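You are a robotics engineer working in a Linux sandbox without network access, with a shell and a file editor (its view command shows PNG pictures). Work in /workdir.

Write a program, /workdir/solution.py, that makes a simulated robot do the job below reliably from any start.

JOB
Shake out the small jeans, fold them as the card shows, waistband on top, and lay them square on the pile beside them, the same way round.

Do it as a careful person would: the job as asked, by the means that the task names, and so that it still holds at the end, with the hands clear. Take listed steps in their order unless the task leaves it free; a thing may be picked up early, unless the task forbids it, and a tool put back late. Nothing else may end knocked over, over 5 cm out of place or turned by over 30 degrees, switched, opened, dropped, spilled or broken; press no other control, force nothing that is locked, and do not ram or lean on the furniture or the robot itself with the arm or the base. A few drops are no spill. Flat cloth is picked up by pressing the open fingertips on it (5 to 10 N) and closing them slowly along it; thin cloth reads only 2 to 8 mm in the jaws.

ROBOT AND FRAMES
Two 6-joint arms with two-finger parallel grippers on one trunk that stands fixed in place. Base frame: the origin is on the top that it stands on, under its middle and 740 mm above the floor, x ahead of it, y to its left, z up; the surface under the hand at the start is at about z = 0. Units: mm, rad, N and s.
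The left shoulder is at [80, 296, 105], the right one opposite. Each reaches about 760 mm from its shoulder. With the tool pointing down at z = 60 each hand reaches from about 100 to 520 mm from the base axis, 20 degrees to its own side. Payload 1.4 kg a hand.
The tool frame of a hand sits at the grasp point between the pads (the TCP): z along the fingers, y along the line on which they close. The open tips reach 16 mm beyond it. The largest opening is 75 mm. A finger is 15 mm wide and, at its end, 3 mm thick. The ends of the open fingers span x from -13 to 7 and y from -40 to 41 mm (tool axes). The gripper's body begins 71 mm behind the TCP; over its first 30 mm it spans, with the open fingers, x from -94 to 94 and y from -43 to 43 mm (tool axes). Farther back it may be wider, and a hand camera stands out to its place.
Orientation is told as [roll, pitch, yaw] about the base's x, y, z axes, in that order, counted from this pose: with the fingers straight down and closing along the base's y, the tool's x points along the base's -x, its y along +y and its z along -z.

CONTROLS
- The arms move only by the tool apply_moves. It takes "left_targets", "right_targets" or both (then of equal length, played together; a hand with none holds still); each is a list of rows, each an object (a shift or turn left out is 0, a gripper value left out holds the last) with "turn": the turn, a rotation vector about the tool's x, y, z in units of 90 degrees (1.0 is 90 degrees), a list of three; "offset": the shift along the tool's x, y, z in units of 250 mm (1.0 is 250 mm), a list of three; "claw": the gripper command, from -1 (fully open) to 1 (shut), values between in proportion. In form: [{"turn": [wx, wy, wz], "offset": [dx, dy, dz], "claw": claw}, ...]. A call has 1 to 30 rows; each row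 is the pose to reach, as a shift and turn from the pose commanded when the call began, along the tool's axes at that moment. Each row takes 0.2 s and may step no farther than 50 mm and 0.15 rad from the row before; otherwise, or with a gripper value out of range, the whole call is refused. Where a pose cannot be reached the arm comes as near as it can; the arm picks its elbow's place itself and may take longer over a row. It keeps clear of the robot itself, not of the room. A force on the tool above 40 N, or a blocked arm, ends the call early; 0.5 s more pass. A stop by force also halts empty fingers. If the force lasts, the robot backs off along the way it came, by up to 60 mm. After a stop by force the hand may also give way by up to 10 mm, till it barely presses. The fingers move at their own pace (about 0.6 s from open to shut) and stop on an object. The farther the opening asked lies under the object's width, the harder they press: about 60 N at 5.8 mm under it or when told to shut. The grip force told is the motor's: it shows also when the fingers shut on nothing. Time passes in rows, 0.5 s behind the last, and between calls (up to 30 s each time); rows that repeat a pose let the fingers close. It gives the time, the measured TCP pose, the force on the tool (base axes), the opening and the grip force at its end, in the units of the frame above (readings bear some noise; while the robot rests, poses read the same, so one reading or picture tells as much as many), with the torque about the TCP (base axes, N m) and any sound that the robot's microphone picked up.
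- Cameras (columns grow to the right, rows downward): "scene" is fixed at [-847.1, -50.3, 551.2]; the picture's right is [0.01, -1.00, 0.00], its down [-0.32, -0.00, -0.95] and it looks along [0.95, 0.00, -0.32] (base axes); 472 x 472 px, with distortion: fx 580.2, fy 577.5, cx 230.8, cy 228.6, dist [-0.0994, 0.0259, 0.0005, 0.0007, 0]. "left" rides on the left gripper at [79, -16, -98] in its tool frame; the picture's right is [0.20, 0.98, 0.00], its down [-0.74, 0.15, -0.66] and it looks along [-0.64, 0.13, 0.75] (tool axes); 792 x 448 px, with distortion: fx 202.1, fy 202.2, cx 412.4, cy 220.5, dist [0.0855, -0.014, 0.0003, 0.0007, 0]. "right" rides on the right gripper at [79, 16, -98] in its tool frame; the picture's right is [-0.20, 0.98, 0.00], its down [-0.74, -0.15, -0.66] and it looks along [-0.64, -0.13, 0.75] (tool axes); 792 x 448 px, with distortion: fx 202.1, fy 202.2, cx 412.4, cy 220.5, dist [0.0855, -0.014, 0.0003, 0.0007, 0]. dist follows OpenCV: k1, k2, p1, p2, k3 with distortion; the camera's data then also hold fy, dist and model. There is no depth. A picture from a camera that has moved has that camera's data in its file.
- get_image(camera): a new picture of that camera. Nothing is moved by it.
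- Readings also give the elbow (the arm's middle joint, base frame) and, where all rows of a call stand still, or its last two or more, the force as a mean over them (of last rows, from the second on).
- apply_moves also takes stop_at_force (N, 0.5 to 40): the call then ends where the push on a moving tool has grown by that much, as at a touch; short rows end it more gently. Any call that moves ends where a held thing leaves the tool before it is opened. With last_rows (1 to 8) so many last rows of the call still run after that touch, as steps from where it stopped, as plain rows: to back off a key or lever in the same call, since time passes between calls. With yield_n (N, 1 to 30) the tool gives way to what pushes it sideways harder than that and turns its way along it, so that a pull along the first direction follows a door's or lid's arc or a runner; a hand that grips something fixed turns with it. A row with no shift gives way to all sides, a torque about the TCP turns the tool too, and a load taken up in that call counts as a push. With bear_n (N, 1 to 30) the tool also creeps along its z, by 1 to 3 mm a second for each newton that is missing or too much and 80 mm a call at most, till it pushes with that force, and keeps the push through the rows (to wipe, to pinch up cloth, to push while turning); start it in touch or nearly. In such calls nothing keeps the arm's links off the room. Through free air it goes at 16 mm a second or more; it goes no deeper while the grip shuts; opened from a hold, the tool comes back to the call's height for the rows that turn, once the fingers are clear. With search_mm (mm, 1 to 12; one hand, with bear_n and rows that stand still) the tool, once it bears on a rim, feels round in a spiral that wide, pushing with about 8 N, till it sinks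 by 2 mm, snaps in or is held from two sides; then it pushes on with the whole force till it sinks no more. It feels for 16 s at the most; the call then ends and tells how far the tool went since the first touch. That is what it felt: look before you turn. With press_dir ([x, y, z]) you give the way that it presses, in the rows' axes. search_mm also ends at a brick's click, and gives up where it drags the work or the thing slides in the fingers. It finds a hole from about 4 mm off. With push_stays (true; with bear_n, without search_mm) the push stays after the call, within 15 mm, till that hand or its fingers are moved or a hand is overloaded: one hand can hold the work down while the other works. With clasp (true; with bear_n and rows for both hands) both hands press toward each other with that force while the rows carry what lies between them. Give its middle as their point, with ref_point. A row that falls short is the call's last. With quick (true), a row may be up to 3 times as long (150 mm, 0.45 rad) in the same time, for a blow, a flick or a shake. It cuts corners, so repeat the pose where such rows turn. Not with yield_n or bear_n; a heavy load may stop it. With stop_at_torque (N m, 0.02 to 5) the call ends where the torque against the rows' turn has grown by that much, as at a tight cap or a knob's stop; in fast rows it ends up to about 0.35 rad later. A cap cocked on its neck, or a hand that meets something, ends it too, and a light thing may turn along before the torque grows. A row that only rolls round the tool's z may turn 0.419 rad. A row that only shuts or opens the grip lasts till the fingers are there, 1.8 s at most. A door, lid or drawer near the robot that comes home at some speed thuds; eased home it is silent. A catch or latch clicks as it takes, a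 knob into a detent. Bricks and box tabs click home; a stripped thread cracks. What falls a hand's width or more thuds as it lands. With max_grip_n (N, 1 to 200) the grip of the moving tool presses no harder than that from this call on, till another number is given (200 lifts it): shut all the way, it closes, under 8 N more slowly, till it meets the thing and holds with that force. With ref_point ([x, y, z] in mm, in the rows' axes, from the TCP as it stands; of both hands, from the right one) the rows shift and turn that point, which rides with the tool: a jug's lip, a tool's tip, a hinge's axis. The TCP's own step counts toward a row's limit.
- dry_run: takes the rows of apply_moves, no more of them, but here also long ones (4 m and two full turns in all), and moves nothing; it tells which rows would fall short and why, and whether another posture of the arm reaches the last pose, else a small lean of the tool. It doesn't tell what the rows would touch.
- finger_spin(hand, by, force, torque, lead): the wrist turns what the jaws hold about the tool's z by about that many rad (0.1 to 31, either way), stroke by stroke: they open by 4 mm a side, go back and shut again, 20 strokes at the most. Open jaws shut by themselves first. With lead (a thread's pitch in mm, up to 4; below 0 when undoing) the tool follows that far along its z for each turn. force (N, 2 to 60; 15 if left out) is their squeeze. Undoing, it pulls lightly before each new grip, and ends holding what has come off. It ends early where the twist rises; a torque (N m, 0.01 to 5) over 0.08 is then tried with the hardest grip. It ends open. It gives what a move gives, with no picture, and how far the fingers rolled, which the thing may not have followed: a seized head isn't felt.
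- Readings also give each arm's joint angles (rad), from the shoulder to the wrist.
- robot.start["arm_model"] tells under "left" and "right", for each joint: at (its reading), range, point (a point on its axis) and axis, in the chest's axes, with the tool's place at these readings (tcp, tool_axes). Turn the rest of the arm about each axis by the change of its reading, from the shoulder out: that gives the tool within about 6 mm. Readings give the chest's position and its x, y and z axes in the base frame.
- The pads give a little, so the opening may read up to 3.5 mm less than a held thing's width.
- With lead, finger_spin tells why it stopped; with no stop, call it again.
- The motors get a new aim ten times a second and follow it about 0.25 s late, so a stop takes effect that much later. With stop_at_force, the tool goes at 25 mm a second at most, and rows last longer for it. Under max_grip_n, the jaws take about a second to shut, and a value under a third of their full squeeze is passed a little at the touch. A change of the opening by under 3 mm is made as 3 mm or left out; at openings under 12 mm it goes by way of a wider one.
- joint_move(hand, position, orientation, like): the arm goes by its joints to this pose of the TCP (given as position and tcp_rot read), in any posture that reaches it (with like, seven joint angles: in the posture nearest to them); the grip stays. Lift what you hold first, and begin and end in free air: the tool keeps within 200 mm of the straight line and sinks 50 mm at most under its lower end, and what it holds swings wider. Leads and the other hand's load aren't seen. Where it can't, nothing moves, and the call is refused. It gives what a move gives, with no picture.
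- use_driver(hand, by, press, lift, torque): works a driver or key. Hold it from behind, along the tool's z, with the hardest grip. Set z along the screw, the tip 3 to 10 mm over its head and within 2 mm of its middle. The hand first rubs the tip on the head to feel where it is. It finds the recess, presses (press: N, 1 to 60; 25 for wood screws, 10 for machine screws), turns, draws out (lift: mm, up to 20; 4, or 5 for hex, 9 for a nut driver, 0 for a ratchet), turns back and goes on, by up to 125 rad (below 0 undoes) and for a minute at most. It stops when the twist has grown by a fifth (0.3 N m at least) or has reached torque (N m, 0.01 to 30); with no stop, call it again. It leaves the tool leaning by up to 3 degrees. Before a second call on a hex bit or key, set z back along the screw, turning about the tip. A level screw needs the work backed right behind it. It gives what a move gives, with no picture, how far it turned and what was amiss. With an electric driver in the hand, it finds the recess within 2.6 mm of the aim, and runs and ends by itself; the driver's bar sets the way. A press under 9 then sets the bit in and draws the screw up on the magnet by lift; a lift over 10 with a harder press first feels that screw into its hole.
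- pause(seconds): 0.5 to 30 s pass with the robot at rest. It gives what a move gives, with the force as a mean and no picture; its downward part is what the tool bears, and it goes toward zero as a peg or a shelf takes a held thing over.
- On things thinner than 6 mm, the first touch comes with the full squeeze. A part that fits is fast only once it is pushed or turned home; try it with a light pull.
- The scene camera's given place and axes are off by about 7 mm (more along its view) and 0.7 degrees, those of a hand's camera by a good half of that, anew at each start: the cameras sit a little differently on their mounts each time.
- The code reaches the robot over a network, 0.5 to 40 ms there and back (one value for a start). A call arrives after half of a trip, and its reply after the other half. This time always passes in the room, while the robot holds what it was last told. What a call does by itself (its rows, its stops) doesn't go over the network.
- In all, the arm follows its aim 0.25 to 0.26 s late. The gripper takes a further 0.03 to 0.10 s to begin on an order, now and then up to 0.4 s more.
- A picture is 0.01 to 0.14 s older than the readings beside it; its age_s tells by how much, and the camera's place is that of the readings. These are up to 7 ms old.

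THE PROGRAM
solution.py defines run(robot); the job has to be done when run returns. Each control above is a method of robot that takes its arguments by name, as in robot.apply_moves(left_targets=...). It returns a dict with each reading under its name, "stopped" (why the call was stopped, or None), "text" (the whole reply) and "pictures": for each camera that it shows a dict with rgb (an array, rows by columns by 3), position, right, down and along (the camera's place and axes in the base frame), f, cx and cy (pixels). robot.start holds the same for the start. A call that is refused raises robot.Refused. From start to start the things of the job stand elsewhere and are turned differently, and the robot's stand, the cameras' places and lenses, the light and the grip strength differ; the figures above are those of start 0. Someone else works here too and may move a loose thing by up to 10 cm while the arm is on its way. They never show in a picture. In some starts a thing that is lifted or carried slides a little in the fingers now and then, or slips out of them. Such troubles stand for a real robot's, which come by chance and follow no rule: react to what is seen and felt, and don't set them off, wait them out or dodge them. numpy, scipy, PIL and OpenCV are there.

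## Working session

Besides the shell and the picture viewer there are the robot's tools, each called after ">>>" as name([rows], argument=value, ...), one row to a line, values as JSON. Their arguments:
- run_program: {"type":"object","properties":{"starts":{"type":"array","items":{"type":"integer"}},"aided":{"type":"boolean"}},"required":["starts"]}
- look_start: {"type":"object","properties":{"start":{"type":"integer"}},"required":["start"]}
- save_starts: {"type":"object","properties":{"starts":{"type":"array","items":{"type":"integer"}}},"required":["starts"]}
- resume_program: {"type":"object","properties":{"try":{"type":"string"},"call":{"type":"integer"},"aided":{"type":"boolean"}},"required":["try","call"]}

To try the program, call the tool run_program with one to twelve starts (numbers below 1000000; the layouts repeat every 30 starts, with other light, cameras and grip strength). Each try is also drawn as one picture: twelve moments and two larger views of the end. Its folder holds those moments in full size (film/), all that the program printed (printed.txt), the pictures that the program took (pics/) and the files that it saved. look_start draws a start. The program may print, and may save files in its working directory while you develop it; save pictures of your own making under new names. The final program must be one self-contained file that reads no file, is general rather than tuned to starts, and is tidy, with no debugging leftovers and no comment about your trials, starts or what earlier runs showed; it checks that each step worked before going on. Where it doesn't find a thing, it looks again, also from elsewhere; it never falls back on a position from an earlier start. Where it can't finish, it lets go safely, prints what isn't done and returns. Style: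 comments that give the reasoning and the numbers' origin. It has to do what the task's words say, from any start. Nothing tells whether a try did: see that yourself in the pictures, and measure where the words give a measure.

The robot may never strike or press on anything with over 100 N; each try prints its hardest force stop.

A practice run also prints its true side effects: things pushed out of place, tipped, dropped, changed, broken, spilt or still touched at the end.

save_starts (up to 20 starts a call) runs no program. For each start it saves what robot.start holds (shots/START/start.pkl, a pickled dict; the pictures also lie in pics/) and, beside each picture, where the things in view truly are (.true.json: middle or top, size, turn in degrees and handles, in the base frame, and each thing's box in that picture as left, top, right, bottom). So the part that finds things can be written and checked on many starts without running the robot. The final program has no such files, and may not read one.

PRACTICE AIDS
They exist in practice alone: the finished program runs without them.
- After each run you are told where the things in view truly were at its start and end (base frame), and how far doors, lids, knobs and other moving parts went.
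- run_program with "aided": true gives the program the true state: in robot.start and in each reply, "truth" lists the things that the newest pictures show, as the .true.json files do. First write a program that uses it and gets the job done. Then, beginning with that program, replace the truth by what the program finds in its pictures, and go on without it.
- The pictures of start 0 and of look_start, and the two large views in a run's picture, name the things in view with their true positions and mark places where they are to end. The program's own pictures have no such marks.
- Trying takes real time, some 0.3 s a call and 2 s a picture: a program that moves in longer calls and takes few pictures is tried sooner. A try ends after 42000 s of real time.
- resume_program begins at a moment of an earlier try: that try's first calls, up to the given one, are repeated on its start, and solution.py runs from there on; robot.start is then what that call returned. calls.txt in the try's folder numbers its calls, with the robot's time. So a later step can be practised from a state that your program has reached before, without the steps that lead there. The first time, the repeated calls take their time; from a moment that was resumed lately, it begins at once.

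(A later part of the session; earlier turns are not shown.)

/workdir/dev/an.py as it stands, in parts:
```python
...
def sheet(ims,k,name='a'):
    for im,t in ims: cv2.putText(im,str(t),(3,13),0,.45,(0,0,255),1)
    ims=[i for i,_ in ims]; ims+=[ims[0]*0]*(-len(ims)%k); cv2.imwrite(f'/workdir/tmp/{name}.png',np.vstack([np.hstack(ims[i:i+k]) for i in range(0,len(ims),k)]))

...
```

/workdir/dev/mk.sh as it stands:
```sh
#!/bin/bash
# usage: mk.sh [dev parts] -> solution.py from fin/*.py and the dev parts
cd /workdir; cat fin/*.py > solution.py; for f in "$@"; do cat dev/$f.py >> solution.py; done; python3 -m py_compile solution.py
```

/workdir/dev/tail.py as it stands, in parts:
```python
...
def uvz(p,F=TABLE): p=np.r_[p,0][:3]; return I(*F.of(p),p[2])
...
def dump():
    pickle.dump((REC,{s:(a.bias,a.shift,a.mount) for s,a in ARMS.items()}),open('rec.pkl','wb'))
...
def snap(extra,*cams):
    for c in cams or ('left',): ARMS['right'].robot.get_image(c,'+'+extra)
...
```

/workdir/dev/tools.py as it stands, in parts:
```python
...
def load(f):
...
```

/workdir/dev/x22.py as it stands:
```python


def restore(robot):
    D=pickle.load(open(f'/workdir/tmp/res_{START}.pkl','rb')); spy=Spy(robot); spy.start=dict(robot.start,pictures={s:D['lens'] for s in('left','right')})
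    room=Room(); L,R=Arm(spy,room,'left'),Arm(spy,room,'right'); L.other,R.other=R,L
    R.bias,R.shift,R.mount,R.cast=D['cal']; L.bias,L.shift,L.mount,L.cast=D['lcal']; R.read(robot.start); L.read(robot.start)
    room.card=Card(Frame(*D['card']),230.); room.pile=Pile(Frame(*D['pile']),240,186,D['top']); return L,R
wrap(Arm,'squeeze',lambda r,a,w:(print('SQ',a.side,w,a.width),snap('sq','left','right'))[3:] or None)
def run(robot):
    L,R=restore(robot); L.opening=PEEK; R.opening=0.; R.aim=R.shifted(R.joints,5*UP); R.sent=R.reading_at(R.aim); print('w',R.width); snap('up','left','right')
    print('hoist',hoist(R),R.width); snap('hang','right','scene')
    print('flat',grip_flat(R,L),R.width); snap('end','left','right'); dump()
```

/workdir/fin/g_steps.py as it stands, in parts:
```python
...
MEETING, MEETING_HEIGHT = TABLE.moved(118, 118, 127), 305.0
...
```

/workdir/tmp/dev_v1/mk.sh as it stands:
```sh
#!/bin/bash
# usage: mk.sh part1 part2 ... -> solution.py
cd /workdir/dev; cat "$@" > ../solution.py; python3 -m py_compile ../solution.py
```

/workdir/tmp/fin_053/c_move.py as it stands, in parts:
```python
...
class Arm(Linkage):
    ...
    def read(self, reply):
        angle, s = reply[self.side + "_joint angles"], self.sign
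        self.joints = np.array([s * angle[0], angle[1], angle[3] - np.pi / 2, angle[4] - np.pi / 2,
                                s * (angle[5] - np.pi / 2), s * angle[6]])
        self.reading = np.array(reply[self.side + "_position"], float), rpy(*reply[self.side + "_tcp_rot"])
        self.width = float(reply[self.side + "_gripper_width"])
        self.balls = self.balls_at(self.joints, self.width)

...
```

>>> resume_program(try="058_start3453", call=60, aided=true)

```text
start 3453: the program ran to its end; ended at 140 s after 37 calls; force stops 0; side effects: kid jeans is still touched; picture: runs/059_start3453/film.png
truly, at the start (base frame, mm): small jeans middle [235.0, -140.0, 19.0], its own corners (two of the hem, then the upper outer ends) [[274.0, -428.0, 10.0], [332.0, -155.0, 5.0], [322.0, -161.0, 8.0], [221.0, -99.0, 2.0]], the middle of its top edge [300.0, -68.0, 3.0], 39% lying open; folded small jeans middle [494.0, -481.0, 64.0], turned -45.0 degrees; folded small jeans middle [484.0, -484.0, 39.0], turned -44.0 degrees; folded small jeans middle [495.0, -481.0, 13.0], turned -46.0 degrees; jeans folding card middle [386.0, 21.0, 133.0], turned -43.0 degrees
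truly, at the end (base frame, mm): small jeans middle [174.0, 17.0, 92.0], its own corners (two of the hem, then the upper outer ends) [[114.0, 100.0, 2.0], [109.0, 23.0, 1.0], [138.0, 6.0, 309.0], [126.0, 18.0, 304.0]], the middle of its top edge [120.0, 94.0, 260.0], 23% lying open; jeans folding card middle [391.0, 28.0, 133.0], turned -42.0 degrees
w 4.3
hoist True 4.3
SQ left 0 5.9
SQ right 75.0 74.9
SQ right 0 4.7
SQ left 20 19.9
flat True 4.7
```

```bash
cd /workdir; grep PIC runs/059_start3453/log.txt | cut -c1-190 | awk '!s[$3 $6 $7 $8]++'; python3 - <<'E'
exec(open('/workdir/dev/an.py').read())
d='/workdir/runs/059_start3453'; fs=[f for f in sorted(glob.glob(d+'/pics/*.png')) if '000_' not in f]; rec,_=pickle.load(open(d+'/rec.pkl','rb')); print(len(fs),len(rec))
ims=[(cv2.convertScaleAbs(cv2.resize(cv2.imread(f),(396,224)),alpha=1.5),'%d %s %s'%(i,r['tag'][-8:],r['side'][0])) for i,(f,r) in enumerate(zip(fs,rec))]
for f in ('06_115s','07_138s'): ims.append((cv2.convertScaleAbs(cv2.resize(cv2.imread(f'/workdir/runs/058_start3453/film/{f}.png')[130:354,30:426],(396,224)),alpha=1.8),'orig '+f))
sheet(ims,4)
E
```

```text
PIC 0 run+up left tip [482, 81, 49] w 4.3 [[100, -11, 8], [57, 183, 7], [494, 78, 53], [493, 76, 40], [496, -6, 21]] top 68.0
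PIC 2 hoist+f left tip [19, 170, 642] w 4.3 [[14, 190, 15], [-51, 105, 25], [11, 169, 650], [4, 179, 653], [58, 228, 578]] top 653.0
PIC 3 run+hang right tip [19, 170, 642] w 4.3 [[18, 192, 16], [-48, 106, 25], [11, 169, 650], [4, 178, 653], [59, 226, 579]] top 653.0
PIC 5 grip_flat+f left tip [123, 117, 301] w 4.3 [[10, 151, 2], [61, 93, 1], [120, 120, 312], [109, 123, 308], [122, 196, 234]] top 312.0
PIC 6 grip_flat+sq left tip [118, 118, 303] w 4.3 [[10, 151, 2], [61, 93, 1], [115, 120, 315], [104, 124, 310], [84, 187, 232]] top 315.0
PIC 8 grip_flat+f left tip [119, 120, 308] w 4.3 [[10, 151, 2], [61, 93, 1], [115, 113, 319], [105, 119, 323], [67, 209, 307]] top 325.0
PIC 9 grip_flat+sq left tip [118, 119, 307] w 74.9 [[10, 151, 2], [61, 93, 1], [122, 126, 317], [106, 120, 320], [64, 211, 306]] top 322.0
PIC 11 grip_flat+f left tip [90, 147, 267] w 74.9 [[10, 151, 2], [61, 93, 1], [122, 126, 317], [106, 120, 320], [64, 211, 306]] top 322.0
PIC 12 grip_flat+sq left tip [93, 151, 267] w 4.7 [[10, 151, 2], [61, 93, 1], [117, 120, 314], [103, 120, 318], [60, 210, 305]] top 321.0
PIC 16 grip_flat+f left tip [91, 153, 273] w 4.7 [[10, 151, 2], [61, 93, 1], [93, 102, 309], [76, 102, 304], [19, 149, 258]] top 309.0
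PIC 17 run+end left tip [91, 153, 273] w 4.7 [[10, 151, 2], [61, 93, 1], [93, 102, 309], [76, 102, 304], [18, 151, 260]] top 309.0
19 19
```

View /workdir/tmp/a.png

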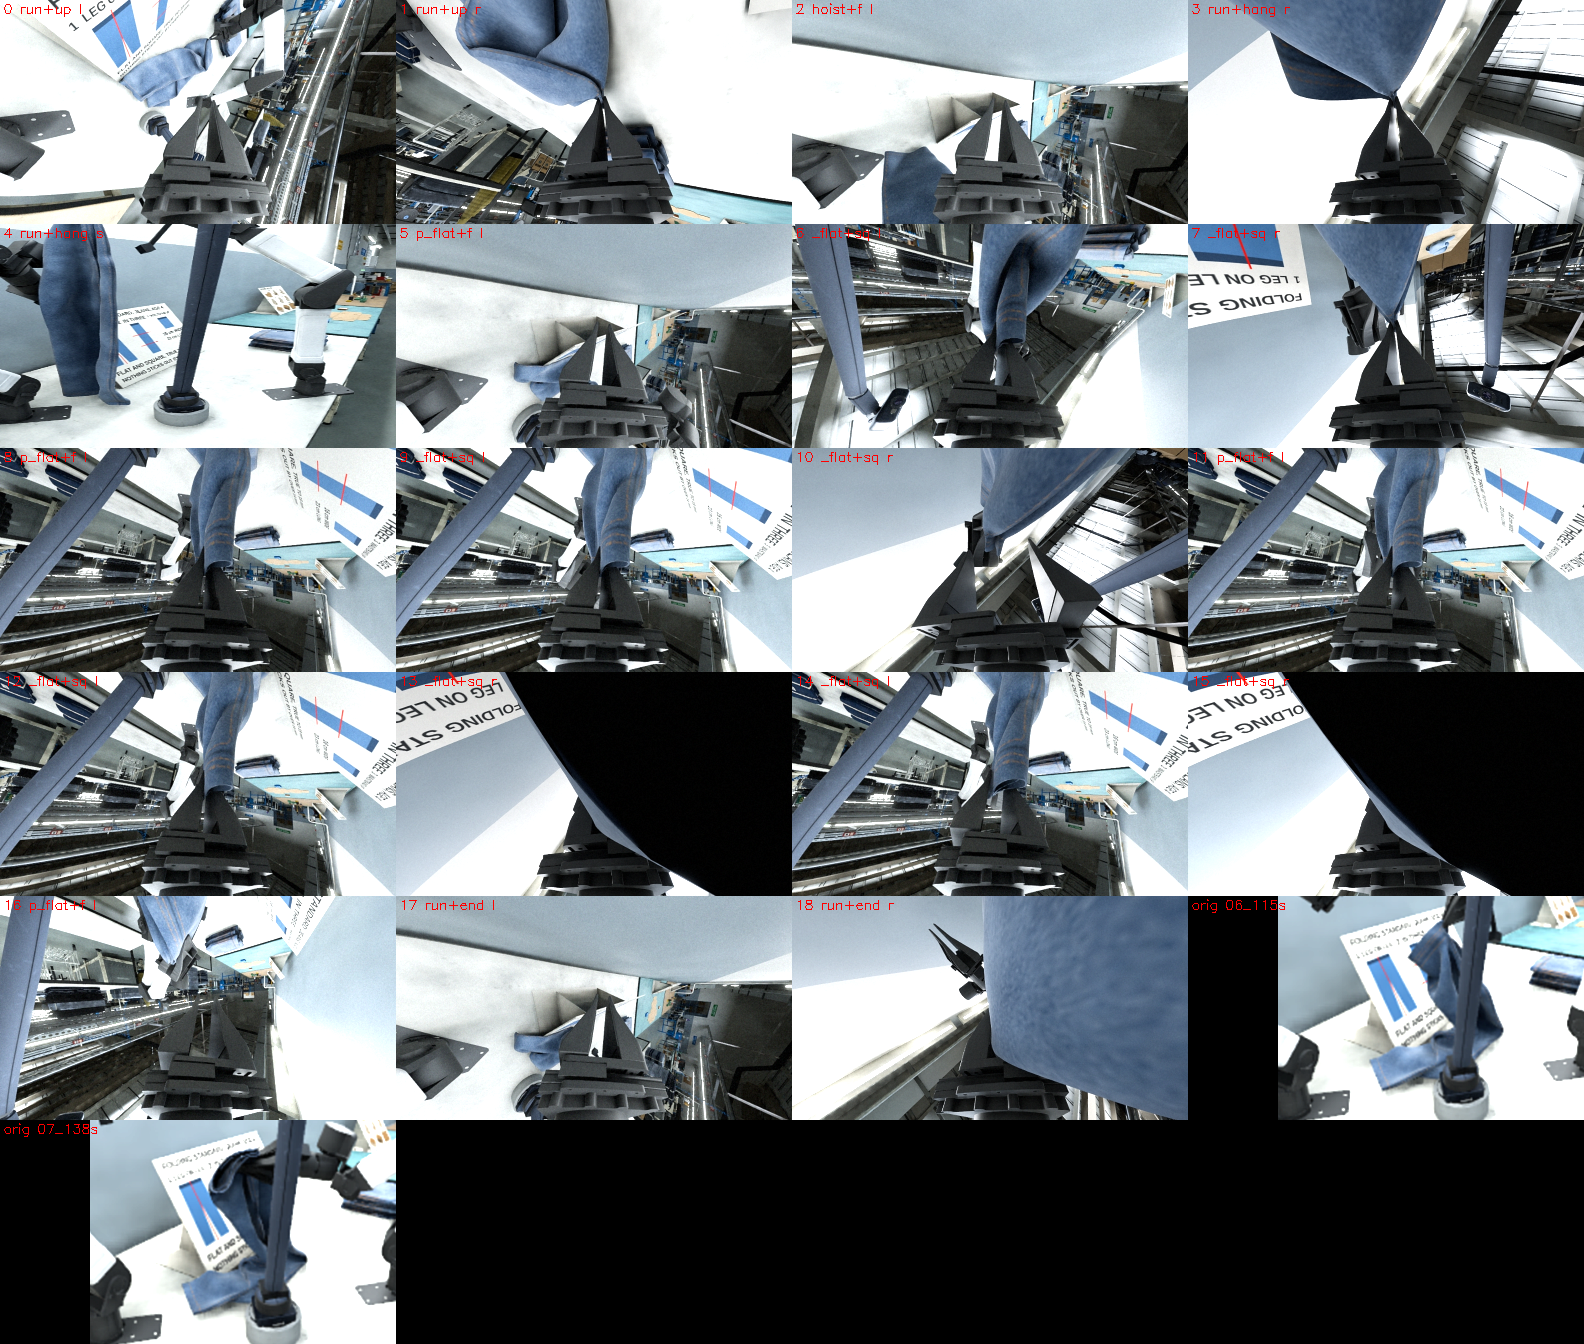

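```bash
cd /workdir; python3 - <<'E'
s=open('dev/x22.py').read(); s=s[:s.index('def run(')]+'''def run(robot):
    left,right=restore(robot); left.opening=right.opening=0.; print('widths',left.width,right.width,'F',robot.start['left_force'],'tips',uvz(left.tip,MEETING),uvz(right.tip,MEETING)); snap('now','left','right','scene')
    t=REC[-1]['truth']; print([uvz(k,MEETING) for k in t['own_corners']+[t['neck']]]); dump()
'''
open('dev/x23.py','w').write(s)
E
dev/mk.sh tail x23
```

```text
(no output)
```

>>> resume_program(try="058_start3453", call=69, aided=true)

```text
start 3453: the program ran to its end; ended at 123 s after 3 calls; force stops 0; side effects: kid jeans is still touched; picture: runs/060_start3453/film.png
truly, at the start (base frame, mm): small jeans middle [235.0, -140.0, 19.0], its own corners (two of the hem, then the upper outer ends) [[274.0, -428.0, 10.0], [332.0, -155.0, 5.0], [322.0, -161.0, 8.0], [221.0, -99.0, 2.0]], the middle of its top edge [300.0, -68.0, 3.0], 39% lying open; folded small jeans middle [494.0, -481.0, 64.0], turned -45.0 degrees; folded small jeans middle [484.0, -484.0, 39.0], turned -44.0 degrees; folded small jeans middle [495.0, -481.0, 13.0], turned -46.0 degrees; jeans folding card middle [386.0, 21.0, 133.0], turned -43.0 degrees
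truly, at the end (base frame, mm): small jeans middle [186.0, -11.0, 84.0], its own corners (two of the hem, then the upper outer ends) [[170.0, 164.0, 5.0], [126.0, 24.0, 1.0], [167.0, 6.0, 316.0], [162.0, 14.0, 311.0]], the middle of its top edge [183.0, 77.0, 229.0], 22% lying open; jeans folding card middle [391.0, 28.0, 133.0], turned -42.0 degrees
widths 5.9 4.3 F [0.1, 0.1, 0.0] tips [23, 0, 249] [1, -1, 304]
[[163, 20, 5], [18, 44, 1], [6, 1, 316], [13, 7, 311], [78, -5, 229]]
```

>>> resume_program(try="058_start3453", call=75, aided=true)

```text
start 3453: the program ran to its end; ended at 134 s after 3 calls; force stops 0; side effects: kid jeans is still touched; picture: runs/061_start3453/film.png
truly, at the start (base frame, mm): small jeans middle [235.0, -140.0, 19.0], its own corners (two of the hem, then the upper outer ends) [[274.0, -428.0, 10.0], [332.0, -155.0, 5.0], [322.0, -161.0, 8.0], [221.0, -99.0, 2.0]], the middle of its top edge [300.0, -68.0, 3.0], 39% lying open; folded small jeans middle [494.0, -481.0, 64.0], turned -45.0 degrees; folded small jeans middle [484.0, -484.0, 39.0], turned -44.0 degrees; folded small jeans middle [495.0, -481.0, 13.0], turned -46.0 degrees; jeans folding card middle [386.0, 21.0, 133.0], turned -43.0 degrees
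truly, at the end (base frame, mm): small jeans middle [181.0, 13.0, 92.0], its own corners (two of the hem, then the upper outer ends) [[170.0, 164.0, 5.0], [127.0, 24.0, 1.0], [170.0, 0.0, 317.0], [159.0, 6.0, 320.0]], the middle of its top edge [182.0, 108.0, 305.0], 21% lying open; jeans folding card middle [391.0, 28.0, 133.0], turned -42.0 degrees
widths 5.9 7.4 F [-0.4, -0.6, -3.2] tips [57, 3, 278] [42, -1, 266]
[[163, 20, 5], [18, 43, 1], [0, -3, 317], [5, 9, 320], [109, 0, 305]]
```

```bash
cd /workdir; python3 - <<'E'
exec(open('/workdir/dev/an.py').read())
ims=[]
for r in('060','061'):
  for f in [f for f in sorted(glob.glob(f'/workdir/runs/{r}_start3453/pics/*.png')) if '000_' not in f]:
    im=cv2.imread(f); im=cv2.resize(im[110:334,40:340],(600,448),interpolation=cv2.INTER_CUBIC) if 'scene' in f else im[:,112:712]
    ims.append(((255*(im/255.)**.6).astype(np.uint8),r+f[-10:-4]))
sheet(ims,3)
E
```

```text
(no output)
```

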